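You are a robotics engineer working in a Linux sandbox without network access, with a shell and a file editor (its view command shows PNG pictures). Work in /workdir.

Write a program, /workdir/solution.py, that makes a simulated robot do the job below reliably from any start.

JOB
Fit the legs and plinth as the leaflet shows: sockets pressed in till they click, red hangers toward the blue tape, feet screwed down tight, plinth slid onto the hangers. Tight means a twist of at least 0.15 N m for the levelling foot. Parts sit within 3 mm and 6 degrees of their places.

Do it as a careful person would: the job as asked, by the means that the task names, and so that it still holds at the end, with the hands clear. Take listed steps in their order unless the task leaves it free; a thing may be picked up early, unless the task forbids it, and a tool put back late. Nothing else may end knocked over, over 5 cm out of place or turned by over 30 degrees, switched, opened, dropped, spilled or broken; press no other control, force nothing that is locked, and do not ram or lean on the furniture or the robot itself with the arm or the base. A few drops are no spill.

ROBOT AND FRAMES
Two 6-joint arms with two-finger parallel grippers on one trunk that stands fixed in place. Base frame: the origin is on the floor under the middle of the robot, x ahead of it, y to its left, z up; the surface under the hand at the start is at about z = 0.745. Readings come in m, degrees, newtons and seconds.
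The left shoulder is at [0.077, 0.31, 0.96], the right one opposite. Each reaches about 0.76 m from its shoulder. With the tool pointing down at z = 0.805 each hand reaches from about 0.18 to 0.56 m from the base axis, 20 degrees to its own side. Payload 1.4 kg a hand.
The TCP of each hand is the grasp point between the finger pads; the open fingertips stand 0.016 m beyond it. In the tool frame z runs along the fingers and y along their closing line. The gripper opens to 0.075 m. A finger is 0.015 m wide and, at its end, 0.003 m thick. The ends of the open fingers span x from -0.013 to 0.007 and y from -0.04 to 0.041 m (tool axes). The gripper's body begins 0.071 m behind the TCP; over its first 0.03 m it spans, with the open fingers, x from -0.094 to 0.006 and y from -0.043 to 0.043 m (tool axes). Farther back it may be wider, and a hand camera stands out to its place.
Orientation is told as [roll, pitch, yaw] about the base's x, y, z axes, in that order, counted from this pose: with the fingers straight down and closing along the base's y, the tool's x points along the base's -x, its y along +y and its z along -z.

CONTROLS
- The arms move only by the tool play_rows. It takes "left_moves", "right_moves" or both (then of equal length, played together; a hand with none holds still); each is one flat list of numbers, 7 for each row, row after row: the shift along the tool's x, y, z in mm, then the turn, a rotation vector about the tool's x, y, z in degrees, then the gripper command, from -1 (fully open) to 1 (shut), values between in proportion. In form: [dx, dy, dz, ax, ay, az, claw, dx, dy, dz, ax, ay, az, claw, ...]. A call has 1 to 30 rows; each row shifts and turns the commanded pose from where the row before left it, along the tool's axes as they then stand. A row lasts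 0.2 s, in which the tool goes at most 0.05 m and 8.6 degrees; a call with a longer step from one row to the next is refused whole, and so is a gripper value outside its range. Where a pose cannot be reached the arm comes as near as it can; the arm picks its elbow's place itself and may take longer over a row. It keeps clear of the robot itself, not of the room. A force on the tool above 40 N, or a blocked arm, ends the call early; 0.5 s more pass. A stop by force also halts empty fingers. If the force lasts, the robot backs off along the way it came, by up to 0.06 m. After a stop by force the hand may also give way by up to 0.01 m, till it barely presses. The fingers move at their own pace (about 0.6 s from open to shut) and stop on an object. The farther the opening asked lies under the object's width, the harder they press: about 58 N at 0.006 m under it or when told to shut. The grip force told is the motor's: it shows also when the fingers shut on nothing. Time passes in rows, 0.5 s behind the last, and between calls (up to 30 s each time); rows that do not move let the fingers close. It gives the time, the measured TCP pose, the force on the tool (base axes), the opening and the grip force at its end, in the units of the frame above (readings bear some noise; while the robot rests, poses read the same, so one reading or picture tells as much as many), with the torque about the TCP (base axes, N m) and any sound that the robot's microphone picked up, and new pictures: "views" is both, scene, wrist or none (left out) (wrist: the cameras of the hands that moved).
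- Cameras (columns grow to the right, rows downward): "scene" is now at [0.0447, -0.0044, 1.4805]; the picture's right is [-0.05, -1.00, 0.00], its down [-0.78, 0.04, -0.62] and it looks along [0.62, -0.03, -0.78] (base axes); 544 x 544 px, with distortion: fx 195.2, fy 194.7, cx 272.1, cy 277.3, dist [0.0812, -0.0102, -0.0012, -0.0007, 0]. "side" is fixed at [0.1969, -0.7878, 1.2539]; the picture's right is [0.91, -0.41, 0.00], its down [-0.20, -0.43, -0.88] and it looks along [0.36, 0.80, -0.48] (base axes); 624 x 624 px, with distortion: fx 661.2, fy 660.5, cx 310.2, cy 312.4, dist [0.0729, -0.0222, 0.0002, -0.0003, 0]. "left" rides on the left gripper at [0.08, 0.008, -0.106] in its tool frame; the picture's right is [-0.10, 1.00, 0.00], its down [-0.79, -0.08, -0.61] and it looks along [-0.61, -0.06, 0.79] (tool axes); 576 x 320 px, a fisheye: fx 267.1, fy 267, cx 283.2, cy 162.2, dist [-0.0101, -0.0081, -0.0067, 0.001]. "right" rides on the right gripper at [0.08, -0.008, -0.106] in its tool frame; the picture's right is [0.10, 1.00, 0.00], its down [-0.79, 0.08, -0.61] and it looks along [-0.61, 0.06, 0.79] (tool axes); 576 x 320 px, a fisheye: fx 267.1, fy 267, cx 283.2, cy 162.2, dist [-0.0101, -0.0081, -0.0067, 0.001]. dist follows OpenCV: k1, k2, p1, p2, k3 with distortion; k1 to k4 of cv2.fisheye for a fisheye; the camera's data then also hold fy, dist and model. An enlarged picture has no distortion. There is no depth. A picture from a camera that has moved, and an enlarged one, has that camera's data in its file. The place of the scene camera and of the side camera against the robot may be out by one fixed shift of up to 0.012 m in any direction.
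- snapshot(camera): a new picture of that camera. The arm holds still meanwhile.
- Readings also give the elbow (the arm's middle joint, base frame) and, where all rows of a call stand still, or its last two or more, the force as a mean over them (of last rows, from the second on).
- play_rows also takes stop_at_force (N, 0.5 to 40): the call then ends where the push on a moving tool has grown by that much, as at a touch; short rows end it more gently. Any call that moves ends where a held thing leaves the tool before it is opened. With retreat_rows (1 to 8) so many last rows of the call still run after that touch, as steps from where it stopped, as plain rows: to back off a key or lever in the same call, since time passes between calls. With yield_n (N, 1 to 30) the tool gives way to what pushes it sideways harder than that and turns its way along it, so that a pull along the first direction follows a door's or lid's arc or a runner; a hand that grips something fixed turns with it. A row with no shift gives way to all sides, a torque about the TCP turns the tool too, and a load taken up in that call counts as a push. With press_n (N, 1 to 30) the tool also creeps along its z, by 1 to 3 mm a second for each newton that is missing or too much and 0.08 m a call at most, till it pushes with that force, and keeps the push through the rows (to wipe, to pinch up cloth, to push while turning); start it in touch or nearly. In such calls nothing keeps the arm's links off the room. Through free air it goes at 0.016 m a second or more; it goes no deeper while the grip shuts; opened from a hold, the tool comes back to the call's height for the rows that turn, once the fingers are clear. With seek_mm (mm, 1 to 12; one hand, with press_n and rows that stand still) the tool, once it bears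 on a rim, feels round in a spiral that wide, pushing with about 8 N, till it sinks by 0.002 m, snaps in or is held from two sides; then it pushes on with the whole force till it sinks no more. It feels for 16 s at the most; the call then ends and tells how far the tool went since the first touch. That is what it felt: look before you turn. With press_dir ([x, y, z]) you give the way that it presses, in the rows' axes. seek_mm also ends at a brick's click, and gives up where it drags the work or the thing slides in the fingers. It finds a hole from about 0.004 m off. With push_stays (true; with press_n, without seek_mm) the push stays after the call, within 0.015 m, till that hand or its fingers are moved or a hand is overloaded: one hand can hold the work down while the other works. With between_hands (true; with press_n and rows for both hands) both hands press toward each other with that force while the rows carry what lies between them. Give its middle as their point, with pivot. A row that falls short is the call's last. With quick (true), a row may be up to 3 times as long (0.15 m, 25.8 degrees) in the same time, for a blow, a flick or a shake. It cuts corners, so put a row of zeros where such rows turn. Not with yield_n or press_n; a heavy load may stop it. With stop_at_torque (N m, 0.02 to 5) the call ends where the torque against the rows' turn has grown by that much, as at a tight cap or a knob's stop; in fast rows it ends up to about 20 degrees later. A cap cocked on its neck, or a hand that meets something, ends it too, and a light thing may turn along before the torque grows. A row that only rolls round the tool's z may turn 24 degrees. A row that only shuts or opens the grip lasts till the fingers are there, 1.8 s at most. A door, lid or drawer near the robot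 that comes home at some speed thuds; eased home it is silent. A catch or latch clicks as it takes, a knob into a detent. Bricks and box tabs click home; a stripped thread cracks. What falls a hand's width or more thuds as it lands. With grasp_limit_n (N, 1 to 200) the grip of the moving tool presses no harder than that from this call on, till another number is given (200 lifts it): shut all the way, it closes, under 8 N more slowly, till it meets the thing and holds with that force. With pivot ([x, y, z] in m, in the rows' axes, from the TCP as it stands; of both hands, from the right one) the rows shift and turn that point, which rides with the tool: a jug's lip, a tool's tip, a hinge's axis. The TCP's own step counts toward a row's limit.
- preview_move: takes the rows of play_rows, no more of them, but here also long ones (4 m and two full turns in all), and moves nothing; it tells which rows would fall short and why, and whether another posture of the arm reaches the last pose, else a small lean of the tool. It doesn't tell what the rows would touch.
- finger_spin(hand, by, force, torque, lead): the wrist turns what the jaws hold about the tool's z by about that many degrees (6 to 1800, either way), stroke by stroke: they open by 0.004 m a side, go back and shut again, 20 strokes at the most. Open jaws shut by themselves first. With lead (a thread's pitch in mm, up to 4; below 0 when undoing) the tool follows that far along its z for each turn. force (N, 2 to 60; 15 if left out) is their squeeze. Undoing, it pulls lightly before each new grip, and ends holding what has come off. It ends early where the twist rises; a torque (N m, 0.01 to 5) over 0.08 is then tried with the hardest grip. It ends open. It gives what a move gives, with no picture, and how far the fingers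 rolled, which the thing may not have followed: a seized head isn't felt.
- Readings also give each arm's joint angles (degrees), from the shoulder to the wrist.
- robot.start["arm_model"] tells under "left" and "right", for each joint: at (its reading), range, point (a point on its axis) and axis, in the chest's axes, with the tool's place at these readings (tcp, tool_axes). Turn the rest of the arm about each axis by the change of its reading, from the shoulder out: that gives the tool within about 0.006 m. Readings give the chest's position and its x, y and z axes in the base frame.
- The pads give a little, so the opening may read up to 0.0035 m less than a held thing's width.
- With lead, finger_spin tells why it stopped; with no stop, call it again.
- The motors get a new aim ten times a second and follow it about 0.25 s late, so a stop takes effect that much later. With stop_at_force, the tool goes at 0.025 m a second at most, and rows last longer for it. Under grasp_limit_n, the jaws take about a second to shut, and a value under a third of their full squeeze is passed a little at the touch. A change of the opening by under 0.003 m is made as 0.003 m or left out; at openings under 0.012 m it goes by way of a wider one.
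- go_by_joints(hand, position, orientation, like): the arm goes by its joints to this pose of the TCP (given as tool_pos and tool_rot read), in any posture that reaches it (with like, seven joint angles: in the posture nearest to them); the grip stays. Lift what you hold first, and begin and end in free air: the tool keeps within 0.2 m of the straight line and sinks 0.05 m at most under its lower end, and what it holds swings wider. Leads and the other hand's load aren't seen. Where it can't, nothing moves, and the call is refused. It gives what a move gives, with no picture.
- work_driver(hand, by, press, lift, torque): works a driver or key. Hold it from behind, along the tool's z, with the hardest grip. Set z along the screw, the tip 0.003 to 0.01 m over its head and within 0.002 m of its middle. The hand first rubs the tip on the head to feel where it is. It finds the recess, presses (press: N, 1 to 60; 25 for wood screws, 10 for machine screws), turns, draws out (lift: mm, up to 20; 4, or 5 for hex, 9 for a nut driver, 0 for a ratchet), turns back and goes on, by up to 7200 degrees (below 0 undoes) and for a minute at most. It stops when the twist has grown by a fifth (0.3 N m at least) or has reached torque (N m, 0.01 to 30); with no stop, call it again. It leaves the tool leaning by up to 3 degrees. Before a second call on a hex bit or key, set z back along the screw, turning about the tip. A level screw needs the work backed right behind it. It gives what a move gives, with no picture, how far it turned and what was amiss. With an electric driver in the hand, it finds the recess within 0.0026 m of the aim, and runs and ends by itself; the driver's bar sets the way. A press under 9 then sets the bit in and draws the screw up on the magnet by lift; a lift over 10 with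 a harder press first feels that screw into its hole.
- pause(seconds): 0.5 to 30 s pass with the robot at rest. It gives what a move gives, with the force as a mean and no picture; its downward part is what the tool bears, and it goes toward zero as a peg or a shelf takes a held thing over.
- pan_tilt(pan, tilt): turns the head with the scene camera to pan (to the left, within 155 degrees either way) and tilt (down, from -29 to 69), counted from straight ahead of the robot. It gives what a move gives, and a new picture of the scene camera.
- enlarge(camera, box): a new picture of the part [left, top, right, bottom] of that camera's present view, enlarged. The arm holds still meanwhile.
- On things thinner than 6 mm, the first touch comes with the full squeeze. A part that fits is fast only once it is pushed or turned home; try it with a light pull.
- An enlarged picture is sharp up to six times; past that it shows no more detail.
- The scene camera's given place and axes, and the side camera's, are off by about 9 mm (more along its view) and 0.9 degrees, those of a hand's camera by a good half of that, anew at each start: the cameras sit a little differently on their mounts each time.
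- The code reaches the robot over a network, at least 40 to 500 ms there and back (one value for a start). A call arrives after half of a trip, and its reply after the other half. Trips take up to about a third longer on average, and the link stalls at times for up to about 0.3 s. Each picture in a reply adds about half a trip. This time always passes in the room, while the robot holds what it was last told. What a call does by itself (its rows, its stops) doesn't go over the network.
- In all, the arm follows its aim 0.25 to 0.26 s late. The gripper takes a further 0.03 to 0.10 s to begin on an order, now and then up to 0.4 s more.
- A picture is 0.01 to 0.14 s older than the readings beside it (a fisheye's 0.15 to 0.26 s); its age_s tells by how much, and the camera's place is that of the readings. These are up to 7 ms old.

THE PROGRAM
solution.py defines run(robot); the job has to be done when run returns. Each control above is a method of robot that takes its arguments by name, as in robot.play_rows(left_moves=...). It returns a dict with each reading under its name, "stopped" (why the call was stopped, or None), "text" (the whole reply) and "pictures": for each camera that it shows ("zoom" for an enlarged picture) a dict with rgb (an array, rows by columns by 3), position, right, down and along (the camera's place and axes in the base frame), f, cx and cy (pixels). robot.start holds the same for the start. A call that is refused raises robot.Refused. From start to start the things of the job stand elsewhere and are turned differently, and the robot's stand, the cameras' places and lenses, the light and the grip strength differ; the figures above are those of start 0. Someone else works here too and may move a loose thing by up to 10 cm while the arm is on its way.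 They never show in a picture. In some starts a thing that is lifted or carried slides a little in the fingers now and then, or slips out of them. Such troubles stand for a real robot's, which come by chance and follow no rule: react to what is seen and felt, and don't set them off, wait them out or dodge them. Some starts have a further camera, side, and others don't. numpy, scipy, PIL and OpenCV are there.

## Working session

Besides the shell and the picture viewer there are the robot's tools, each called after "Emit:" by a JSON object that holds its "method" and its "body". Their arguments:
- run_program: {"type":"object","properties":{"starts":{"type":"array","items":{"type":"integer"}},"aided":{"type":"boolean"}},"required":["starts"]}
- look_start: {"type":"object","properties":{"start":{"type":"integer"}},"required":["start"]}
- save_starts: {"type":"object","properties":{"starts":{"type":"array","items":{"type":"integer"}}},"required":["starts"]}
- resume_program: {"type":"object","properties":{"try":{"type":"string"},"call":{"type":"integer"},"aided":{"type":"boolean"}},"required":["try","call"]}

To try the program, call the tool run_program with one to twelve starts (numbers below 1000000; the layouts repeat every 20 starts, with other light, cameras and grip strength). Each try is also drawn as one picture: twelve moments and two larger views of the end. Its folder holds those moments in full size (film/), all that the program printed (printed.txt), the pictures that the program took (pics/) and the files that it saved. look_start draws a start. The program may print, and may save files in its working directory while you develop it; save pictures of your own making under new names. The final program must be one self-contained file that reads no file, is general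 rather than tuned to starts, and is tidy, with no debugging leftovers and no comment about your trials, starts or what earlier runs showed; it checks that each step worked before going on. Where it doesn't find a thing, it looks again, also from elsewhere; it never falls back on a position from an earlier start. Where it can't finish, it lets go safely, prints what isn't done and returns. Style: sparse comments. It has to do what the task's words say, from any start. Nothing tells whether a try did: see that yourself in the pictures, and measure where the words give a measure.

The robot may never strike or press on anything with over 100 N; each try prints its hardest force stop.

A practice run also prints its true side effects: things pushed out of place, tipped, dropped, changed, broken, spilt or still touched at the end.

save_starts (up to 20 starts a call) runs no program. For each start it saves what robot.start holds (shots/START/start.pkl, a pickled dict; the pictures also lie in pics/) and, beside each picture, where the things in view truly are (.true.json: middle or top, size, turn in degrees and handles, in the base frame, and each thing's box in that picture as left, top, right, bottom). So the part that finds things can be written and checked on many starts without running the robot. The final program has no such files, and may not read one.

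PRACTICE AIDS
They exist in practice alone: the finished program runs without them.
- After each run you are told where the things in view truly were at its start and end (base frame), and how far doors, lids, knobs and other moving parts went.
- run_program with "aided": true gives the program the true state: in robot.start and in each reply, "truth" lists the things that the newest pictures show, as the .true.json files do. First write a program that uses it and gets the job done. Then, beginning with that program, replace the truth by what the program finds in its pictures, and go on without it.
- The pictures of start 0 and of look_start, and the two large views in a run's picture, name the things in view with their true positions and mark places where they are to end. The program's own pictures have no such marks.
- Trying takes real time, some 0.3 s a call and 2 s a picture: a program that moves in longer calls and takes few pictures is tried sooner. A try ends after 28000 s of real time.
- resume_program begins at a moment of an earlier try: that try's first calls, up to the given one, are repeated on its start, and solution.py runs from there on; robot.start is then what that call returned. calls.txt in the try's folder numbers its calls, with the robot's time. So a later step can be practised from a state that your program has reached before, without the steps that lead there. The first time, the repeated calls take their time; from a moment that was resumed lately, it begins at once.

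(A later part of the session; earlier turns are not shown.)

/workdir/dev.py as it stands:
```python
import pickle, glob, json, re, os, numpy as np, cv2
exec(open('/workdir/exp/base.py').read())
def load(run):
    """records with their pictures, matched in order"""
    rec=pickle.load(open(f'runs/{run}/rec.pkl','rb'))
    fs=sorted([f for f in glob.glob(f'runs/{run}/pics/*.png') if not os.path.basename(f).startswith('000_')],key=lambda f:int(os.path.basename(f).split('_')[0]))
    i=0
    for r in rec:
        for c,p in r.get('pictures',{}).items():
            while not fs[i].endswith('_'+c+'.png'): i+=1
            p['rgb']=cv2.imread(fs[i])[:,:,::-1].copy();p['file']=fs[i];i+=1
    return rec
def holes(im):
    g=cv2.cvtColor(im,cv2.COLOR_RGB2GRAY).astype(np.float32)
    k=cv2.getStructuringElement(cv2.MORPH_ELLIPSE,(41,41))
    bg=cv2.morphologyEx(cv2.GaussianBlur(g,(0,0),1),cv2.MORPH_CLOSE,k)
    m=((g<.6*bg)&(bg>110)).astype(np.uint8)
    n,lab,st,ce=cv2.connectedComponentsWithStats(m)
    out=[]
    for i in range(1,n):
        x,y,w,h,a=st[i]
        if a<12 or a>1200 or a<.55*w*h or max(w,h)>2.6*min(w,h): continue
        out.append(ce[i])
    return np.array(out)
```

Emit:
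{"method": "run_program", "body": {"starts": [141,161,181,127,147,143,152,144,145,149], "aided": true}}

```text
start 141: the program ran to its end; ended at 140 s after 75 calls; force stops 0; side effects: none; picture: runs/021_start141/film.png
truly, at the start (base frame, m): upturned unit floor middle [0.565, -0.04, 0.765], turned -90.0 degrees; square leg post middle [0.604, 0.152, 0.793], turned 105.0 degrees; square leg post middle [0.409, 0.194, 0.793], turned -72.0 degrees; square leg post middle [0.397, 0.306, 0.793], turned 64.0 degrees; square leg post middle [0.766, 0.306, 0.758], turned 11.0 degrees; plinth hanger middle [0.4, -0.037, 0.762], turned -148.0 degrees; plinth hanger middle [0.502, -0.317, 0.762], turned -176.0 degrees; short plinth middle [0.55, -0.421, 0.798], turned -180.0 degrees; knock in leg socket middle [0.648, 0.328, 0.772], turned 7.0 degrees; knock in leg socket middle [0.519, 0.39, 0.768], turned 86.0 degrees; knock in leg socket middle [0.468, 0.27, 0.772], turned 117.0 degrees; knock in leg socket middle [0.513, 0.17, 0.773], turned 117.0 degrees; levelling foot middle [0.415, -0.233, 0.768], turned -171.0 degrees; levelling foot middle [0.686, -0.348, 0.768], turned -9.0 degrees; levelling foot middle [0.568, -0.277, 0.769], turned 39.0 degrees; levelling foot middle [0.577, -0.366, 0.768], turned -14.0 degrees
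truly, at the end (base frame, m): upturned unit floor middle [0.565, -0.04, 0.765], turned -90.0 degrees; square leg post middle [0.604, 0.152, 0.793], turned 105.0 degrees; square leg post middle [0.409, 0.194, 0.793], turned -72.0 degrees; square leg post middle [0.397, 0.306, 0.793], turned 64.0 degrees; square leg post middle [0.766, 0.306, 0.758], turned 11.0 degrees; plinth hanger middle [0.4, -0.037, 0.762], turned -148.0 degrees; plinth hanger middle [0.502, -0.317, 0.762], turned -176.0 degrees; short plinth middle [0.55, -0.421, 0.798], turned -180.0 degrees; knock in leg socket middle [0.648, 0.328, 0.772], turned 7.0 degrees; knock in leg socket middle [0.519, 0.39, 0.768], turned 86.0 degrees; knock in leg socket middle [0.468, 0.27, 0.772], turned 117.0 degrees; knock in leg socket middle [0.513, 0.17, 0.773], turned 117.0 degrees; levelling foot middle [0.415, -0.233, 0.768], turned -171.0 degrees; levelling foot middle [0.686, -0.348, 0.768], turned -9.0 degrees; levelling foot middle [0.568, -0.277, 0.769], turned 39.0 degrees; levelling foot middle [0.577, -0.366, 0.768], turned -14.0 degrees

start 161: the program ran to its end; ended at 259 s after 111 calls; force stops 0; side effects: none; picture: runs/021_start161/film.png
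truly, at the start (base frame, m): upturned unit floor middle [0.565, -0.04, 0.765], turned -90.0 degrees; square leg post middle [0.604, 0.152, 0.793], turned 105.0 degrees; square leg post middle [0.409, 0.194, 0.793], turned -72.0 degrees; square leg post middle [0.397, 0.306, 0.793], turned 64.0 degrees; square leg post middle [0.766, 0.306, 0.758], turned 11.0 degrees; plinth hanger middle [0.4, -0.038, 0.762], turned -148.0 degrees; plinth hanger middle [0.502, -0.317, 0.762], turned -176.0 degrees; short plinth middle [0.55, -0.421, 0.798], turned 180.0 degrees; knock in leg socket middle [0.648, 0.328, 0.772], turned 7.0 degrees; knock in leg socket middle [0.519, 0.39, 0.768], turned 85.0 degrees; knock in leg socket middle [0.468, 0.27, 0.772], turned 117.0 degrees; knock in leg socket middle [0.513, 0.169, 0.773], turned 117.0 degrees; levelling foot middle [0.415, -0.233, 0.768], turned -171.0 degrees; levelling foot middle [0.686, -0.348, 0.768], turned -9.0 degrees; levelling foot middle [0.568, -0.277, 0.769], turned 39.0 degrees; levelling foot middle [0.577, -0.366, 0.768], turned -14.0 degrees
truly, at the end (base frame, m): upturned unit floor middle [0.565, -0.04, 0.765], turned -90.0 degrees; square leg post middle [0.604, 0.152, 0.793], turned 105.0 degrees; square leg post middle [0.409, 0.194, 0.793], turned -72.0 degrees; square leg post middle [0.397, 0.306, 0.793], turned 64.0 degrees; square leg post middle [0.483, -0.02, 0.813], turned -30.0 degrees; plinth hanger middle [0.4, -0.038, 0.762], turned -148.0 degrees; plinth hanger middle [0.502, -0.317, 0.762], turned -176.0 degrees; short plinth middle [0.55, -0.421, 0.798], turned 180.0 degrees; knock in leg socket middle [0.648, 0.328, 0.772], turned 7.0 degrees; knock in leg socket middle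 [0.519, 0.39, 0.768], turned 85.0 degrees; knock in leg socket middle [0.468, 0.27, 0.772], turned 117.0 degrees; knock in leg socket middle [0.513, 0.169, 0.773], turned 117.0 degrees; levelling foot middle [0.415, -0.233, 0.768], turned -171.0 degrees; levelling foot middle [0.686, -0.348, 0.768], turned -9.0 degrees; levelling foot middle [0.568, -0.277, 0.769], turned 39.0 degrees; levelling foot middle [0.577, -0.366, 0.768], turned -14.0 degrees

start 181: the program ran to its end; ended at 114 s after 61 calls; force stops 0; side effects: none; picture: runs/021_start181/film.png
truly, at the start (base frame, m): upturned unit floor middle [0.565, -0.04, 0.765], turned -90.0 degrees; square leg post middle [0.604, 0.152, 0.793], turned 105.0 degrees; square leg post middle [0.409, 0.194, 0.793], turned -72.0 degrees; square leg post middle [0.397, 0.306, 0.793], turned 64.0 degrees; square leg post middle [0.766, 0.306, 0.758], turned 11.0 degrees; plinth hanger middle [0.4, -0.038, 0.762], turned -148.0 degrees; plinth hanger middle [0.502, -0.317, 0.762], turned -176.0 degrees; short plinth middle [0.55, -0.421, 0.798], turned 180.0 degrees; knock in leg socket middle [0.648, 0.328, 0.772], turned 7.0 degrees; knock in leg socket middle [0.519, 0.39, 0.768], turned 85.0 degrees; knock in leg socket middle [0.468, 0.27, 0.772], turned 117.0 degrees; knock in leg socket middle [0.513, 0.169, 0.773], turned 117.0 degrees; levelling foot middle [0.415, -0.233, 0.768], turned -171.0 degrees; levelling foot middle [0.686, -0.348, 0.768], turned -9.0 degrees; levelling foot middle [0.568, -0.277, 0.769], turned 39.0 degrees; levelling foot middle [0.577, -0.366, 0.768], turned -14.0 degrees
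truly, at the end (base frame, m): upturned unit floor middle [0.565, -0.04, 0.765], turned -90.0 degrees; square leg post middle [0.604, 0.152, 0.793], turned 105.0 degrees; square leg post middle [0.409, 0.194, 0.793], turned -72.0 degrees; square leg post middle [0.397, 0.306, 0.793], turned 64.0 degrees; square leg post middle [0.766, 0.306, 0.758], turned 11.0 degrees; plinth hanger middle [0.4, -0.038, 0.762], turned -148.0 degrees; plinth hanger middle [0.502, -0.317, 0.762], turned -176.0 degrees; short plinth middle [0.55, -0.421, 0.798], turned 180.0 degrees; knock in leg socket middle [0.648, 0.328, 0.772], turned 7.0 degrees; knock in leg socket middle [0.519, 0.39, 0.768], turned 85.0 degrees; knock in leg socket middle [0.468, 0.27, 0.772], turned 117.0 degrees; knock in leg socket middle [0.513, 0.169, 0.773], turned 117.0 degrees; levelling foot middle [0.415, -0.233, 0.768], turned -171.0 degrees; levelling foot middle [0.686, -0.348, 0.768], turned -9.0 degrees; levelling foot middle [0.568, -0.277, 0.769], turned 39.0 degrees; levelling foot middle [0.577, -0.366, 0.768], turned -14.0 degrees

start 127: the program ran to its end; ended at 118 s after 69 calls; force stops 0; side effects: none; picture: runs/021_start127/film.png
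truly, at the start (base frame, m): upturned unit floor middle [0.414, 0.109, 0.765], turned -91.0 degrees; square leg post middle [0.254, 0.204, 0.793], turned -71.0 degrees; square leg post middle [0.262, 0.293, 0.793], turned -14.0 degrees; square leg post middle [0.494, 0.293, 0.793], turned 62.0 degrees; square leg post middle [0.306, 0.592, 0.758], turned -6.0 degrees; plinth hanger middle [0.243, 0.0, 0.762], turned 137.0 degrees; plinth hanger middle [0.342, -0.161, 0.762], turned 79.0 degrees; short plinth middle [0.523, -0.302, 0.798], turned 25.0 degrees; knock in leg socket middle [0.498, 0.452, 0.772], turned 107.0 degrees; knock in leg socket middle [0.53, 0.367, 0.772], turned -144.0 degrees; knock in leg socket middle [0.244, 0.403, 0.768], turned -71.0 degrees; knock in leg socket middle [0.365, 0.541, 0.768], turned 168.0 degrees; levelling foot middle [0.215, -0.142, 0.767], turned -87.0 degrees; levelling foot middle [0.427, -0.143, 0.769], turned 68.0 degrees; levelling foot middle [0.566, -0.132, 0.759], turned 86.0 degrees; levelling foot middle [0.33, -0.305, 0.769], turned 96.0 degrees
truly, at the end (base frame, m): upturned unit floor middle [0.414, 0.109, 0.765], turned -91.0 degrees; square leg post middle [0.254, 0.204, 0.793], turned -71.0 degrees; square leg post middle [0.262, 0.293, 0.793], turned -14.0 degrees; square leg post middle [0.494, 0.293, 0.793], turned 62.0 degrees; square leg post middle [0.306, 0.592, 0.758], turned -6.0 degrees; plinth hanger middle [0.243, 0.0, 0.762], turned 137.0 degrees; plinth hanger middle [0.342, -0.161, 0.762], turned 79.0 degrees; short plinth middle [0.523, -0.302, 0.798], turned 25.0 degrees; knock in leg socket middle [0.498, 0.452, 0.772], turned 107.0 degrees; knock in leg socket middle [0.53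, 0.367, 0.772], turned -144.0 degrees; knock in leg socket middle [0.244, 0.403, 0.768], turned -71.0 degrees; knock in leg socket middle [0.365, 0.541, 0.768], turned 168.0 degrees; levelling foot middle [0.215, -0.142, 0.767], turned -87.0 degrees; levelling foot middle [0.427, -0.143, 0.769], turned 68.0 degrees; levelling foot middle [0.566, -0.132, 0.759], turned 86.0 degrees; levelling foot middle [0.33, -0.305, 0.769], turned 96.0 degrees

start 147: the program ran to its end; ended at 129 s after 70 calls; force stops 0; side effects: none; picture: runs/021_start147/film.png
truly, at the start (base frame, m): upturned unit floor middle [0.414, 0.109, 0.765], turned -91.0 degrees; square leg post middle [0.254, 0.204, 0.793], turned -71.0 degrees; square leg post middle [0.262, 0.293, 0.793], turned -14.0 degrees; square leg post middle [0.494, 0.293, 0.793], turned 62.0 degrees; square leg post middle [0.306, 0.592, 0.758], turned -6.0 degrees; plinth hanger middle [0.243, 0.0, 0.762], turned 137.0 degrees; plinth hanger middle [0.342, -0.161, 0.762], turned 79.0 degrees; short plinth middle [0.523, -0.302, 0.798], turned 25.0 degrees; knock in leg socket middle [0.498, 0.452, 0.772], turned 107.0 degrees; knock in leg socket middle [0.53, 0.367, 0.772], turned -144.0 degrees; knock in leg socket middle [0.244, 0.403, 0.768], turned -71.0 degrees; knock in leg socket middle [0.365, 0.541, 0.768], turned 168.0 degrees; levelling foot middle [0.215, -0.142, 0.767], turned -87.0 degrees; levelling foot middle [0.427, -0.143, 0.769], turned 68.0 degrees; levelling foot middle [0.566, -0.132, 0.759], turned 86.0 degrees; levelling foot middle [0.33, -0.305, 0.769], turned 96.0 degrees
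truly, at the end (base frame, m): upturned unit floor middle [0.414, 0.109, 0.765], turned -91.0 degrees; square leg post middle [0.254, 0.204, 0.793], turned -71.0 degrees; square leg post middle [0.262, 0.293, 0.793], turned -14.0 degrees; square leg post middle [0.494, 0.293, 0.793], turned 62.0 degrees; square leg post middle [0.306, 0.592, 0.758], turned -6.0 degrees; plinth hanger middle [0.243, 0.0, 0.762], turned 137.0 degrees; plinth hanger middle [0.342, -0.161, 0.762], turned 79.0 degrees; short plinth middle [0.523, -0.302, 0.798], turned 25.0 degrees; knock in leg socket middle [0.498, 0.452, 0.772], turned 107.0 degrees; knock in leg socket middle [0.53, 0.367, 0.772], turned -144.0 degrees; knock in leg socket middle [0.244, 0.403, 0.768], turned -71.0 degrees; knock in leg socket middle [0.365, 0.541, 0.768], turned 168.0 degrees; levelling foot middle [0.215, -0.142, 0.767], turned -87.0 degrees; levelling foot middle [0.427, -0.143, 0.769], turned 68.0 degrees; levelling foot middle [0.566, -0.132, 0.759], turned 86.0 degrees; levelling foot middle [0.33, -0.305, 0.769], turned 96.0 degrees

start 143: the program ran to its end; ended at 121 s after 68 calls; force stops 0; side effects: none; picture: runs/021_start143/film.png
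truly, at the start (base frame, m): upturned unit floor middle [0.408, 0.012, 0.765], turned -90.0 degrees; square leg post middle [0.45, 0.293, 0.793], turned 175.0 degrees; square leg post middle [0.272, 0.409, 0.793], turned -164.0 degrees; square leg post middle [0.264, 0.225, 0.793], turned -134.0 degrees; square leg post middle [0.243, 0.017, 0.793], turned 135.0 degrees; plinth hanger middle [0.235, -0.301, 0.761], turned -116.0 degrees; plinth hanger middle [0.345, -0.258, 0.762], turned 157.0 degrees; short plinth middle [0.431, -0.337, 0.798], turned 6.0 degrees; knock in leg socket middle [0.552, 0.385, 0.768], turned 136.0 degrees; knock in leg socket middle [0.366, 0.349, 0.772], turned 25.0 degrees; knock in leg socket middle [0.454, 0.392, 0.772], turned -93.0 degrees; knock in leg socket middle [0.281, 0.333, 0.772], turned 164.0 degrees; levelling foot middle [0.543, -0.162, 0.768], turned -170.0 degrees; levelling foot middle [0.496, -0.268, 0.769], turned -90.0 degrees; levelling foot middle [0.348, -0.168, 0.768], turned 14.0 degrees; levelling foot middle [0.416, -0.268, 0.769], turned -90.0 degrees
truly, at the end (base frame, m): upturned unit floor middle [0.408, 0.012, 0.765], turned -90.0 degrees; square leg post middle [0.45, 0.293, 0.793], turned 175.0 degrees; square leg post middle [0.272, 0.409, 0.793], turned -164.0 degrees; square leg post middle [0.264, 0.225, 0.793], turned -134.0 degrees; square leg post middle [0.243, 0.017, 0.793], turned 135.0 degrees; plinth hanger middle [0.235, -0.301, 0.761], turned -116.0 degrees; plinth hanger middle [0.345, -0.258, 0.762], turned 157.0 degrees; short plinth middle [0.431, -0.337, 0.798], turned 6.0 degrees; knock in leg socket middle [0.552, 0.385, 0.768], turned 136.0 degrees; knock in leg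 socket middle [0.366, 0.349, 0.772], turned 25.0 degrees; knock in leg socket middle [0.454, 0.392, 0.772], turned -93.0 degrees; knock in leg socket middle [0.281, 0.333, 0.772], turned 164.0 degrees; levelling foot middle [0.543, -0.162, 0.768], turned -170.0 degrees; levelling foot middle [0.496, -0.268, 0.769], turned -90.0 degrees; levelling foot middle [0.348, -0.168, 0.768], turned 14.0 degrees; levelling foot middle [0.416, -0.268, 0.769], turned -90.0 degrees

start 152: the program ran to its end; ended at 141 s after 59 calls; force stops 0; side effects: none; picture: runs/021_start152/film.png
truly, at the start (base frame, m): upturned unit floor middle [0.475, 0.012, 0.765], turned -91.0 degrees; square leg post middle [0.286, 0.25, 0.784], turned -92.0 degrees; square leg post middle [0.339, 0.321, 0.793], turned -165.0 degrees; square leg post middle [0.306, -0.033, 0.793], turned -43.0 degrees; square leg post middle [0.333, 0.207, 0.793], turned 89.0 degrees; plinth hanger middle [0.297, -0.25, 0.761], turned 66.0 degrees; plinth hanger middle [0.34, -0.354, 0.762], turned -152.0 degrees; short plinth middle [0.58, -0.412, 0.798], turned 19.0 degrees; knock in leg socket middle [0.321, 0.435, 0.768], turned -144.0 degrees; knock in leg socket middle [0.558, 0.226, 0.773], turned -91.0 degrees; knock in leg socket middle [0.436, 0.342, 0.773], turned -154.0 degrees; knock in leg socket middle [0.468, 0.227, 0.773], turned -91.0 degrees; levelling foot middle [0.558, -0.19, 0.769], turned -91.0 degrees; levelling foot middle [0.6, -0.281, 0.768], turned -136.0 degrees; levelling foot middle [0.478, -0.189, 0.769], turned -91.0 degrees; levelling foot middle [0.44, -0.269, 0.769], turned 81.0 degrees
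truly, at the end (base frame, m): upturned unit floor middle [0.475, 0.012, 0.765], turned -91.0 degrees; square leg post middle [0.286, 0.25, 0.784], turned -92.0 degrees; square leg post middle [0.339, 0.321, 0.793], turned -165.0 degrees; square leg post middle [0.306, -0.033, 0.793], turned -43.0 degrees; square leg post middle [0.333, 0.207, 0.793], turned 89.0 degrees; plinth hanger middle [0.297, -0.25, 0.761], turned 66.0 degrees; plinth hanger middle [0.34, -0.354, 0.762], turned -152.0 degrees; short plinth middle [0.58, -0.412, 0.798], turned 19.0 degrees; knock in leg socket middle [0.321, 0.435, 0.768], turned -144.0 degrees; knock in leg socket middle [0.558, 0.226, 0.773], turned -91.0 degrees; knock in leg socket middle [0.436, 0.342, 0.773], turned -154.0 degrees; knock in leg socket middle [0.468, 0.227, 0.773], turned -91.0 degrees; levelling foot middle [0.558, -0.19, 0.769], turned -91.0 degrees; levelling foot middle [0.6, -0.281, 0.768], turned -136.0 degrees; levelling foot middle [0.478, -0.189, 0.769], turned -91.0 degrees; levelling foot middle [0.44, -0.269, 0.769], turned 81.0 degrees

start 144: the program ran to its end; ended at 135 s after 63 calls; force stops 0; side effects: none; picture: runs/021_start144/film.png
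truly, at the start (base frame, m): upturned unit floor middle [0.433, 0.06, 0.765], turned -13.0 degrees; square leg post middle [0.52, 0.25, 0.793], turned -122.0 degrees; square leg post middle [0.39, 0.463, 0.793], turned 22.0 degrees; square leg post middle [0.303, 0.383, 0.793], turned 21.0 degrees; square leg post middle [0.574, 0.24, 0.793], turned 12.0 degrees; plinth hanger middle [0.318, -0.133, 0.762], turned -77.0 degrees; plinth hanger middle [0.363, -0.255, 0.762], turned -28.0 degrees; short plinth middle [0.45, -0.321, 0.798], turned -180.0 degrees; knock in leg socket middle [0.588, 0.313, 0.772], turned 38.0 degrees; knock in leg socket middle [0.46, 0.483, 0.768], turned -98.0 degrees; knock in leg socket middle [0.545, 0.418, 0.772], turned 21.0 degrees; knock in leg socket middle [0.455, 0.275, 0.773], turned -90.0 degrees; levelling foot middle [0.55, -0.14, 0.769], turned -90.0 degrees; levelling foot middle [0.552, -0.256, 0.769], turned 145.0 degrees; levelling foot middle [0.46, -0.164, 0.769], turned -48.0 degrees; levelling foot middle [0.448, -0.267, 0.768], turned -173.0 degrees
truly, at the end (base frame, m): upturned unit floor middle [0.433, 0.06, 0.765], turned -13.0 degrees; square leg post middle [0.52, 0.25, 0.793], turned -122.0 degrees; square leg post middle [0.39, 0.463, 0.793], turned 22.0 degrees; square leg post middle [0.303, 0.383, 0.793], turned 21.0 degrees; square leg post middle [0.574, 0.24, 0.793], turned 12.0 degrees; plinth hanger middle [0.318, -0.133, 0.762], turned -77.0 degrees; plinth hanger middle [0.363, -0.255, 0.762], turned -28.0 degrees; short plinth middle [0.45, -0.321, 0.798], turned -180.0 degrees; knock in leg socket middle [0.588, 0.313, 0.772], turned 38.0 degrees; knock in leg socket middle [0.46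, 0.483, 0.768], turned -98.0 degrees; knock in leg socket middle [0.545, 0.418, 0.772], turned 21.0 degrees; knock in leg socket middle [0.455, 0.275, 0.773], turned -90.0 degrees; levelling foot middle [0.55, -0.14, 0.769], turned -90.0 degrees; levelling foot middle [0.552, -0.256, 0.769], turned 145.0 degrees; levelling foot middle [0.46, -0.164, 0.769], turned -48.0 degrees; levelling foot middle [0.448, -0.267, 0.768], turned -173.0 degrees

start 145: the program ran to its end; ended at 140 s after 67 calls; force stops 0; side effects: none; picture: runs/021_start145/film.png
truly, at the start (base frame, m): upturned unit floor middle [0.513, 0.101, 0.765], turned -89.0 degrees; square leg post middle [0.47, 0.519, 0.793], turned -93.0 degrees; square leg post middle [0.34, 0.279, 0.793], turned 156.0 degrees; square leg post middle [0.442, 0.339, 0.793], turned -90.0 degrees; square leg post middle [0.682, 0.331, 0.777], turned -177.0 degrees; plinth hanger middle [0.345, -0.1, 0.762], turned -43.0 degrees; plinth hanger middle [0.451, -0.176, 0.762], turned -160.0 degrees; short plinth middle [0.507, -0.28, 0.798], turned -179.0 degrees; knock in leg socket middle [0.339, 0.382, 0.768], turned 92.0 degrees; knock in leg socket middle [0.587, 0.318, 0.773], turned -89.0 degrees; knock in leg socket middle [0.488, 0.453, 0.772], turned -166.0 degrees; knock in leg socket middle [0.401, 0.504, 0.772], turned -92.0 degrees; levelling foot middle [0.428, -0.087, 0.768], turned 159.0 degrees; levelling foot middle [0.652, -0.155, 0.768], turned 131.0 degrees; levelling foot middle [0.328, 0.085, 0.759], turned -47.0 degrees; levelling foot middle [0.525, -0.207, 0.769], turned -19.0 degrees
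truly, at the end (base frame, m): upturned unit floor middle [0.513, 0.101, 0.765], turned -89.0 degrees; square leg post middle [0.47, 0.519, 0.793], turned -93.0 degrees; square leg post middle [0.34, 0.279, 0.793], turned 156.0 degrees; square leg post middle [0.442, 0.339, 0.793], turned -90.0 degrees; square leg post middle [0.682, 0.331, 0.777], turned -177.0 degrees; plinth hanger middle [0.345, -0.1, 0.762], turned -43.0 degrees; plinth hanger middle [0.451, -0.176, 0.762], turned -160.0 degrees; short plinth middle [0.507, -0.28, 0.798], turned -179.0 degrees; knock in leg socket middle [0.339, 0.382, 0.768], turned 92.0 degrees; knock in leg socket middle [0.587, 0.318, 0.773], turned -89.0 degrees; knock in leg socket middle [0.488, 0.453, 0.772], turned -166.0 degrees; knock in leg socket middle [0.401, 0.504, 0.772], turned -92.0 degrees; levelling foot middle [0.428, -0.087, 0.768], turned 159.0 degrees; levelling foot middle [0.652, -0.155, 0.768], turned 131.0 degrees; levelling foot middle [0.328, 0.085, 0.759], turned -47.0 degrees; levelling foot middle [0.525, -0.207, 0.769], turned -19.0 degrees

start 149: the program ran to its end; ended at 136 s after 69 calls; force stops 0; side effects: none; picture: runs/021_start149/film.png
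truly, at the start (base frame, m): upturned unit floor middle [0.413, 0.097, 0.765], turned -90.0 degrees; square leg post middle [0.367, 0.577, 0.758], turned 66.0 degrees; square leg post middle [0.355, 0.402, 0.793], turned -179.0 degrees; square leg post middle [0.302, 0.479, 0.793], turned -95.0 degrees; square leg post middle [0.418, 0.378, 0.793], turned -64.0 degrees; plinth hanger middle [0.261, -0.099, 0.762], turned -61.0 degrees; plinth hanger middle [0.352, -0.234, 0.762], turned 88.0 degrees; short plinth middle [0.4, -0.284, 0.798], turned -180.0 degrees; knock in leg socket middle [0.243, 0.351, 0.768], turned 110.0 degrees; knock in leg socket middle [0.527, 0.286, 0.772], turned 46.0 degrees; knock in leg socket middle [0.56, 0.413, 0.768], turned -6.0 degrees; knock in leg socket middle [0.446, 0.502, 0.772], turned -92.0 degrees; levelling foot middle [0.566, -0.165, 0.759], turned -136.0 degrees; levelling foot middle [0.467, -0.161, 0.769], turned 1.0 degrees; levelling foot middle [0.357, -0.144, 0.768], turned -14.0 degrees; levelling foot middle [0.289, -0.177, 0.768], turned -100.0 degrees
truly, at the end (base frame, m): upturned unit floor middle [0.413, 0.097, 0.765], turned -90.0 degrees; square leg post middle [0.367, 0.577, 0.758], turned 66.0 degrees; square leg post middle [0.355, 0.402, 0.793], turned -179.0 degrees; square leg post middle [0.302, 0.479, 0.793], turned -95.0 degrees; square leg post middle [0.418, 0.378, 0.793], turned -64.0 degrees; plinth hanger middle [0.261, -0.099, 0.762], turned -61.0 degrees; plinth hanger middle [0.352, -0.234, 0.762], turned 88.0 degrees; short plinth middle [0.4, -0.284, 0.798], turned -180.0 degrees; knock in leg socket middle [0.243, 0.351, 0.768], turned 110.0 degrees; knock in leg socket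 middle [0.527, 0.286, 0.772], turned 46.0 degrees; knock in leg socket middle [0.56, 0.413, 0.768], turned -6.0 degrees; knock in leg socket middle [0.446, 0.502, 0.772], turned -92.0 degrees; levelling foot middle [0.566, -0.165, 0.759], turned -136.0 degrees; levelling foot middle [0.467, -0.161, 0.769], turned 1.0 degrees; levelling foot middle [0.357, -0.144, 0.768], turned -14.0 degrees; levelling foot middle [0.289, -0.177, 0.768], turned -100.0 degrees
```

```bash
cd /workdir; ls runs | grep 021; for d in runs/021_start*; do echo == $d; tail -n 14 $d/log.txt | cut -c1-220; done
```

```text
021_start127
021_start141
021_start143
021_start144
021_start145
021_start147
021_start149
021_start152
021_start161
021_start181
== runs/021_start127
         ~~~~~~~~~~~~~~^^^^^^^^
  File "solution.py", line 1726, in look_again
    scene.find_more(self.arm.look(around(spot.middle, 0.15)), self.arm.blocker())
    ~~~~~~~~~~~~~~~^^^^^^^^^^^^^^^^^^^^^^^^^^^^^^^^^^^^^^^^^^^^^^^^^^^^^^^^^^^^^^
  File "solution.py", line 1022, in find_more
    free = self.searched(view)
  File "solution.py", line 1149, in searched
    free[silhouette(LEAFLET.shape, self.leaflet.T @ shift(x=0.1), view)] = False
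         ~~~~~~~~~~^^^^^^^^^^^^^^^^^^^^^^^^^^^^^^^^^^^^^^^^^^^^^^^^^^^^
  File "solution.py", line 872, in silhouette
    patch = np.zeros(np.max([o.max(0) for o in outlines], 0)[::-1] - low[::-1] + 1, np.uint8)
numpy._core._exceptions._ArrayMemoryError: Unable to allocate 12.6 GiB for an array with shape (108481, 124657) and data type uint8

[69 118] END real 254.45 cpu 39.81
== runs/021_start141
         ~~~~~~~~~~~~~~^^^^^^^^
  File "solution.py", line 1726, in look_again
    scene.find_more(self.arm.look(around(spot.middle, 0.15)), self.arm.blocker())
    ~~~~~~~~~~~~~~~^^^^^^^^^^^^^^^^^^^^^^^^^^^^^^^^^^^^^^^^^^^^^^^^^^^^^^^^^^^^^^
  File "solution.py", line 1022, in find_more
    free = self.searched(view)
  File "solution.py", line 1149, in searched
    free[silhouette(LEAFLET.shape, self.leaflet.T @ shift(x=0.1), view)] = False
         ~~~~~~~~~~^^^^^^^^^^^^^^^^^^^^^^^^^^^^^^^^^^^^^^^^^^^^^^^^^^^^
  File "solution.py", line 872, in silhouette
    patch = np.zeros(np.max([o.max(0) for o in outlines], 0)[::-1] - low[::-1] + 1, np.uint8)
numpy._core._exceptions._ArrayMemoryError: Unable to allocate 12.5 GiB for an array with shape (94130, 142657) and data type uint8

[75 139] END real 240.71 cpu 33.65
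== runs/021_start143
         ~~~~~~~~~~~~~~^^^^^^^^
  File "solution.py", line 1726, in look_again
    scene.find_more(self.arm.look(around(spot.middle, 0.15)), self.arm.blocker())
    ~~~~~~~~~~~~~~~^^^^^^^^^^^^^^^^^^^^^^^^^^^^^^^^^^^^^^^^^^^^^^^^^^^^^^^^^^^^^^
  File "solution.py", line 1022, in find_more
    free = self.searched(view)
  File "solution.py", line 1149, in searched
    free[silhouette(LEAFLET.shape, self.leaflet.T @ shift(x=0.1), view)] = False
         ~~~~~~~~~~^^^^^^^^^^^^^^^^^^^^^^^^^^^^^^^^^^^^^^^^^^^^^^^^^^^^
  File "solution.py", line 872, in silhouette
    patch = np.zeros(np.max([o.max(0) for o in outlines], 0)[::-1] - low[::-1] + 1, np.uint8)
numpy._core._exceptions._ArrayMemoryError: Unable to allocate 12.9 GiB for an array with shape (108594, 127135) and data type uint8

[68 120] END real 225.96 cpu 37.49
== runs/021_start144
         ~~~~~~~~~~~~~~^^^^^^^^
  File "solution.py", line 1726, in look_again
    scene.find_more(self.arm.look(around(spot.middle, 0.15)), self.arm.blocker())
    ~~~~~~~~~~~~~~~^^^^^^^^^^^^^^^^^^^^^^^^^^^^^^^^^^^^^^^^^^^^^^^^^^^^^^^^^^^^^^
  File "solution.py", line 1022, in find_more
    free = self.searched(view)
  File "solution.py", line 1149, in searched
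    free[silhouette(LEAFLET.shape, self.leaflet.T @ shift(x=0.1), view)] = False
         ~~~~~~~~~~^^^^^^^^^^^^^^^^^^^^^^^^^^^^^^^^^^^^^^^^^^^^^^^^^^^^
  File "solution.py", line 872, in silhouette
    patch = np.zeros(np.max([o.max(0) for o in outlines], 0)[::-1] - low[::-1] + 1, np.uint8)
numpy._core._exceptions._ArrayMemoryError: Unable to allocate 22.4 GiB for an array with shape (126219, 190376) and data type uint8

[63 135] END real 299.2 cpu 69.6
== runs/021_start145
         ~~~~~~~~~~~~~~^^^^^^^^
  File "solution.py", line 1726, in look_again
    scene.find_more(self.arm.look(around(spot.middle, 0.15)), self.arm.blocker())
    ~~~~~~~~~~~~~~~^^^^^^^^^^^^^^^^^^^^^^^^^^^^^^^^^^^^^^^^^^^^^^^^^^^^^^^^^^^^^^
  File "solution.py", line 1022, in find_more
    free = self.searched(view)
  File "solution.py", line 1149, in searched
    free[silhouette(LEAFLET.shape, self.leaflet.T @ shift(x=0.1), view)] = False
         ~~~~~~~~~~^^^^^^^^^^^^^^^^^^^^^^^^^^^^^^^^^^^^^^^^^^^^^^^^^^^^
  File "solution.py", line 872, in silhouette
    patch = np.zeros(np.max([o.max(0) for o in outlines], 0)[::-1] - low[::-1] + 1, np.uint8)
numpy._core._exceptions._ArrayMemoryError: Unable to allocate 22.0 GiB for an array with shape (131444, 179616) and data type uint8

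[67 140] END real 296.87 cpu 49.22
== runs/021_start147
         ~~~~~~~~~~~~~~^^^^^^^^
  File "solution.py", line 1726, in look_again
    scene.find_more(self.arm.look(around(spot.middle, 0.15)), self.arm.blocker())
    ~~~~~~~~~~~~~~~^^^^^^^^^^^^^^^^^^^^^^^^^^^^^^^^^^^^^^^^^^^^^^^^^^^^^^^^^^^^^^
  File "solution.py", line 1022, in find_more
    free = self.searched(view)
  File "solution.py", line 1149, in searched
    free[silhouette(LEAFLET.shape, self.leaflet.T @ shift(x=0.1), view)] = False
         ~~~~~~~~~~^^^^^^^^^^^^^^^^^^^^^^^^^^^^^^^^^^^^^^^^^^^^^^^^^^^^
  File "solution.py", line 872, in silhouette
    patch = np.zeros(np.max([o.max(0) for o in outlines], 0)[::-1] - low[::-1] + 1, np.uint8)
numpy._core._exceptions._ArrayMemoryError: Unable to allocate 12.4 GiB for an array with shape (107875, 123360) and data type uint8

[70 129] END real 231.67 cpu 31.33
== runs/021_start149
         ~~~~~~~~~~~~~~^^^^^^^^
  File "solution.py", line 1726, in look_again
    scene.find_more(self.arm.look(around(spot.middle, 0.15)), self.arm.blocker())
    ~~~~~~~~~~~~~~~^^^^^^^^^^^^^^^^^^^^^^^^^^^^^^^^^^^^^^^^^^^^^^^^^^^^^^^^^^^^^^
  File "solution.py", line 1022, in find_more
    free = self.searched(view)
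  File "solution.py", line 1149, in searched
    free[silhouette(LEAFLET.shape, self.leaflet.T @ shift(x=0.1), view)] = False
         ~~~~~~~~~~^^^^^^^^^^^^^^^^^^^^^^^^^^^^^^^^^^^^^^^^^^^^^^^^^^^^
  File "solution.py", line 872, in silhouette
    patch = np.zeros(np.max([o.max(0) for o in outlines], 0)[::-1] - low[::-1] + 1, np.uint8)
numpy._core._exceptions._ArrayMemoryError: Unable to allocate 10.1 GiB for an array with shape (99640, 109276) and data type uint8

[69 135] END real 292.62 cpu 60.53
== runs/021_start152
         ~~~~~~~~~~~~~~^^^^^^^^
  File "solution.py", line 1726, in look_again
    scene.find_more(self.arm.look(around(spot.middle, 0.15)), self.arm.blocker())
    ~~~~~~~~~~~~~~~^^^^^^^^^^^^^^^^^^^^^^^^^^^^^^^^^^^^^^^^^^^^^^^^^^^^^^^^^^^^^^
  File "solution.py", line 1022, in find_more
    free = self.searched(view)
  File "solution.py", line 1149, in searched
    free[silhouette(LEAFLET.shape, self.leaflet.T @ shift(x=0.1), view)] = False
         ~~~~~~~~~~^^^^^^^^^^^^^^^^^^^^^^^^^^^^^^^^^^^^^^^^^^^^^^^^^^^^
  File "solution.py", line 872, in silhouette
    patch = np.zeros(np.max([o.max(0) for o in outlines], 0)[::-1] - low[::-1] + 1, np.uint8)
numpy._core._exceptions._ArrayMemoryError: Unable to allocate 12.5 GiB for an array with shape (96087, 139811) and data type uint8

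[59 140] END real 261.69 cpu 37.96
== runs/021_start161
         ~~~~~~~~~~~~~~^^^^^^^^
  File "solution.py", line 1726, in look_again
    scene.find_more(self.arm.look(around(spot.middle, 0.15)), self.arm.blocker())
    ~~~~~~~~~~~~~~~^^^^^^^^^^^^^^^^^^^^^^^^^^^^^^^^^^^^^^^^^^^^^^^^^^^^^^^^^^^^^^
  File "solution.py", line 1022, in find_more
    free = self.searched(view)
  File "solution.py", line 1149, in searched
    free[silhouette(LEAFLET.shape, self.leaflet.T @ shift(x=0.1), view)] = False
         ~~~~~~~~~~^^^^^^^^^^^^^^^^^^^^^^^^^^^^^^^^^^^^^^^^^^^^^^^^^^^^
  File "solution.py", line 872, in silhouette
    patch = np.zeros(np.max([o.max(0) for o in outlines], 0)[::-1] - low[::-1] + 1, np.uint8)
numpy._core._exceptions._ArrayMemoryError: Unable to allocate 12.6 GiB for an array with shape (95848, 141550) and data type uint8

[111 258] END real 439.04 cpu 77.68
== runs/021_start181
         ~~~~~~~~~~~~~~^^^^^^^^
  File "solution.py", line 1726, in look_again
    scene.find_more(self.arm.look(around(spot.middle, 0.15)), self.arm.blocker())
    ~~~~~~~~~~~~~~~^^^^^^^^^^^^^^^^^^^^^^^^^^^^^^^^^^^^^^^^^^^^^^^^^^^^^^^^^^^^^^
  File "solution.py", line 1022, in find_more
    free = self.searched(view)
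  File "solution.py", line 1149, in searched
    free[silhouette(LEAFLET.shape, self.leaflet.T @ shift(x=0.1), view)] = False
         ~~~~~~~~~~^^^^^^^^^^^^^^^^^^^^^^^^^^^^^^^^^^^^^^^^^^^^^^^^^^^^
  File "solution.py", line 872, in silhouette
    patch = np.zeros(np.max([o.max(0) for o in outlines], 0)[::-1] - low[::-1] + 1, np.uint8)
numpy._core._exceptions._ArrayMemoryError: Unable to allocate 12.7 GiB for an array with shape (94019, 144586) and data type uint8

[61 114] END real 248.76 cpu 46.15
```

```bash
cd /workdir; cat exp/e14.py; cat exp/dev.py; cat exp/e12.py; cat build.sh; wc -l src/*.py
```

```text
LIMIT=1100
def _truth(tag,word='short'):
    r=CUR['r'].snapshot(camera='scene');t=[t for t in r.get('truth',[]) if word in t['name']]
    log('   TRUTH',tag,[(np.round(np.array(x['centre'])*1000),x['tilt'],x['yaw']) for x in t]);return t
def _work14(job):
    dice=np.random.default_rng(int(CUR['r'].start['left_tool_pos'][0]*1e4));s=job.scene
    job.prepare(int(dice.integers(2)))
    for t in [t for t in s.loose if t.kind is POST and t.T[0,3]>.66 and t.T[2,2]<.5]:
        for _ in range(6):
            if t.T[2,2]>.9: break
            b=job.plan.bulk(t);goals=job.plan.spots(POST,POST.lying(np.eye(4),30),b)
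            m=job.plan.route(t,goals,b,False,[T for rest in POST.rests for T in POST.lying(rest,30)]);m.last=False
            if m.cost==np.inf: log('NO ROUTE');break
            try: job.carry_out(m)
            except Trouble as e: log('TROUBLE',e);job.let_go()
        job.survey()
    t=s.loose[dice.integers(len(s.loose))];s.loose.remove(t);log('HIDE',t.kind.name,t.T[:3,3])
    hide=Thing(t.kind,t.T);_bulk=Planner.bulk
    def bulk(p,*w):
        b=_bulk(p,*w);b.boxes+=Bulk([hide]).boxes;return b
    Planner.bulk=bulk;_loc=job.locate;job.locate=lambda t:True
    try: job.look_again(t.kind)
    except Trouble as e: log('TROUBLE',e)
    Planner.bulk=_bulk;job.locate=_loc
    log('REFOUND',s.missing(t.kind),[(u.kind.name,mmdeg(offset(t.T,nearest_alike(t.kind,u.T,t.T)))) for u in s.loose[-1:] if u.kind is t.kind]);job.survey()
    for i in range(14):
        t=[t for t in s.loose if t.kind is PLINTH][0];b=job.plan.bulk(t);goals=job.plan.spots(PLINTH,PLINTH.lying(np.eye(4),30),b);m=None
        for k in dice.permutation(len(goals)):
            job.plan.vary(6);m=job.plan.route(t,[goals[k]],b,False);m.last=False
            if m.cost<30: break
        else: log('NO SPOT');break
        try: job.carry_out(m)
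        except Trouble as e: log('TROUBLE',e);_truth('trouble');job.let_go();job.survey();continue
        _truth('released');job.park(job.arm);x=_truth('parked')
        if x and x[0]['tilt']>20: log('TOPPLED');break
Job.work=_work14


import pickle, traceback, time
np.set_printoptions(precision=2, suppress=True, linewidth=250)
LOG=open('log.txt','w');DBG=[0];CUR={}
def log(*a):
    r=CUR.get('r');print(f"[{len(r.rec)-1} {r.clock:.0f}]" if r else '',*[np.round(x,3 if np.abs(x).max()<1.001 and np.ndim(x) else 2) if isinstance(x,(np.ndarray,float)) else x for x in a],file=LOG,flush=True)
def mmdeg(x): return x*np.r_[[1000]*3,[57.3]*3]
def _draw(name,view,items,blockers=()):
    im=(255*(view.rgb/255.)**.6).astype(np.uint8)[:,:,::-1].copy()
    for sh,T in items:
        P,u,n=seen_edges(sh,T,view,blockers)
        for q in u: cv2.circle(im,(int(round(q[0]*8)),int(round(q[1]*8))),8,(0,255,0),-1,cv2.LINE_AA,3)
    DBG[0]+=1;cv2.putText(im,f'{DBG[0]} {name}',(4,22),0,.7,(255,255,0),2)
    cv2.imwrite(f'dbg_{DBG[0]:03d}_{name.replace(" ","_")}.jpg',im,[1,85]);return DBG[0]
def dbg(name,view,shape,T,found,blockers=()):
    log(f'    #{_draw(name,view,[(shape,found.T)],blockers)}',name,f'{found.support:.2f}/{found.count}',np.round(mmdeg(offset(T,found.T)),1))
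def dbg_scene(s):
    log(f'    #{_draw("scene",s.view,[(t.kind.shape,t.T) for t in s.things])} SURVEY board',s.board.T[:2,3],yaw_of(s.board.T),s.board_fit.support,'missing',[s.missing(k) for k in PARTS],[(t.kind.name,t.info[0],round(float(t.info[2]),2)) for t in s.loose if t.info[2]<.76])
def dbg_more(s): log('    MORE missing',[s.missing(k) for k in PARTS],[(t.kind.name,t.info) for t in s.loose[-2:] if hasattr(t,'info')])
class Recorder:
    def __init__(s, robot):
        s._r, s.start, s.Refused, s.rec, s.clock = robot, robot.start, robot.Refused, [], 0
        s._keep('start', {}, robot.start)
    def _keep(s, name, k, r):
        s.clock=r.get('clock',s.clock)
        s.rec.append(dict(call=name, args=k, **{a: (v if a != 'pictures' else {c: {x: y for x, y in p.items() if x != 'rgb'} for c, p in v.items()}) for a, v in r.items()}))
        if r.get('heard') or r.get('stopped'): log('      !',name,r.get('heard'),r.get('stopped'))
        if 'out of reach' in r.get('text',''): log('      !',[l[:170] for l in r['text'].split('\n') if 'out of reach' in l])
        if s.clock>LIMIT: raise SystemExit('time')
    def __getattr__(s, name):
        def f(**k):
            r = getattr(s._r, name)(**k); s._keep(name, k, r)
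            return r
        return f
    def save(s): pickle.dump(s.rec, open('rec.pkl', 'wb'))
LIMIT=1700
_run=run
def run(robot):
    r=CUR['r']=Recorder(robot);t0=time.time()
    try: _run(r)
    except BaseException: log(traceback.format_exc())
    finally: log('END real',time.time()-t0,'cpu',time.process_time());r.save()
STATES={}
def state_of(job):
    s=job.scene
    return dict(arms=[(a.errors,a.mount,a.ordered,a.claw,{k:(v if k!='rgb' else np.zeros(v.shape,np.uint8)[:,:,:0]) for k,v in a.lens.items()}) for a in job.arms],arm=job.arms.index(job.arm) if job.arm else None,
      fix=s.fix,board=s.board.T,tray=s.tray.T,leaflet=s.leaflet.T,loose=[(t.kind.name,t.T) for t in s.loose],places=[(bool(p.thing),p.at,p.done) for p in s.places])
_step=Job.step
def _logged_step(job,place,begun):
    n=len(CUR['r'].rec)-1;STATES[n]=state_of(job);pickle.dump(STATES,open('states.pkl','wb'))
    log('STEP',place.kind.name,job.scene.places.index(place))
    return _step(job,place,begun)
Job.step=_logged_step


_work=Job.work
def _work2(job):
    _work(job);s=job.scene;log('DONE',[int(p.done) for p in s.places])
    if not STRIP or not all(p.done for p in s.places[10:14]) or int(CUR['r'].clock)%2: return
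    place=s.places[12];foot=place.thing;arm,G,span=job.plan.stroke(foot);foot.T=pose(None,foot.T[:3,3])
    job.hover(Move(0,arm,foot,G=G,width=.0424));B,view=job.look_at(place);T=pose(None,(B@place.at)[:3,3]);job.glide(T@G,10*MM);arm.settle(T@G,1.5*MM,2)
    arm.grip(0,grasp_limit_n=200);r0=arm.read;arm.heard=''
    for tw in (.3,.3,.5,.5,.7,.7,.9,.9,1.1,1.1,1.4,1.4,1.7,1.7):
        arm.play(line(arm.ordered,arm.pushing(arm.read,-UP*18,inv(G)[:3,3],-UP*tw),12*MM,2));log('  strip',tw,mmdeg(offset(r0,arm.read))[5],arm.reply[arm.hand+'_ft_torque'],arm.heard)
    job.open(foot,.0424);log('yaw',yaw_of(B),yaw_of(job.look_at(place)[0]));job.survey()
STRIP=False
Job.work=_work2
LIMIT=3600
#!/bin/sh
# ./build.sh [extra files] : src/*.py (+ dev extras) -> solution.py
cat src/*.py "$@" > solution.py
python3 -m py_compile solution.py
   100 src/a_geom.py
   207 src/b_shapes.py
   243 src/c_vision.py
   175 src/d_arm.py
    98 src/e_kinds.py
   353 src/f_scene.py
   351 src/g_plan.py
   283 src/h_hands.py
   486 src/i_job.py
  2296 total
```

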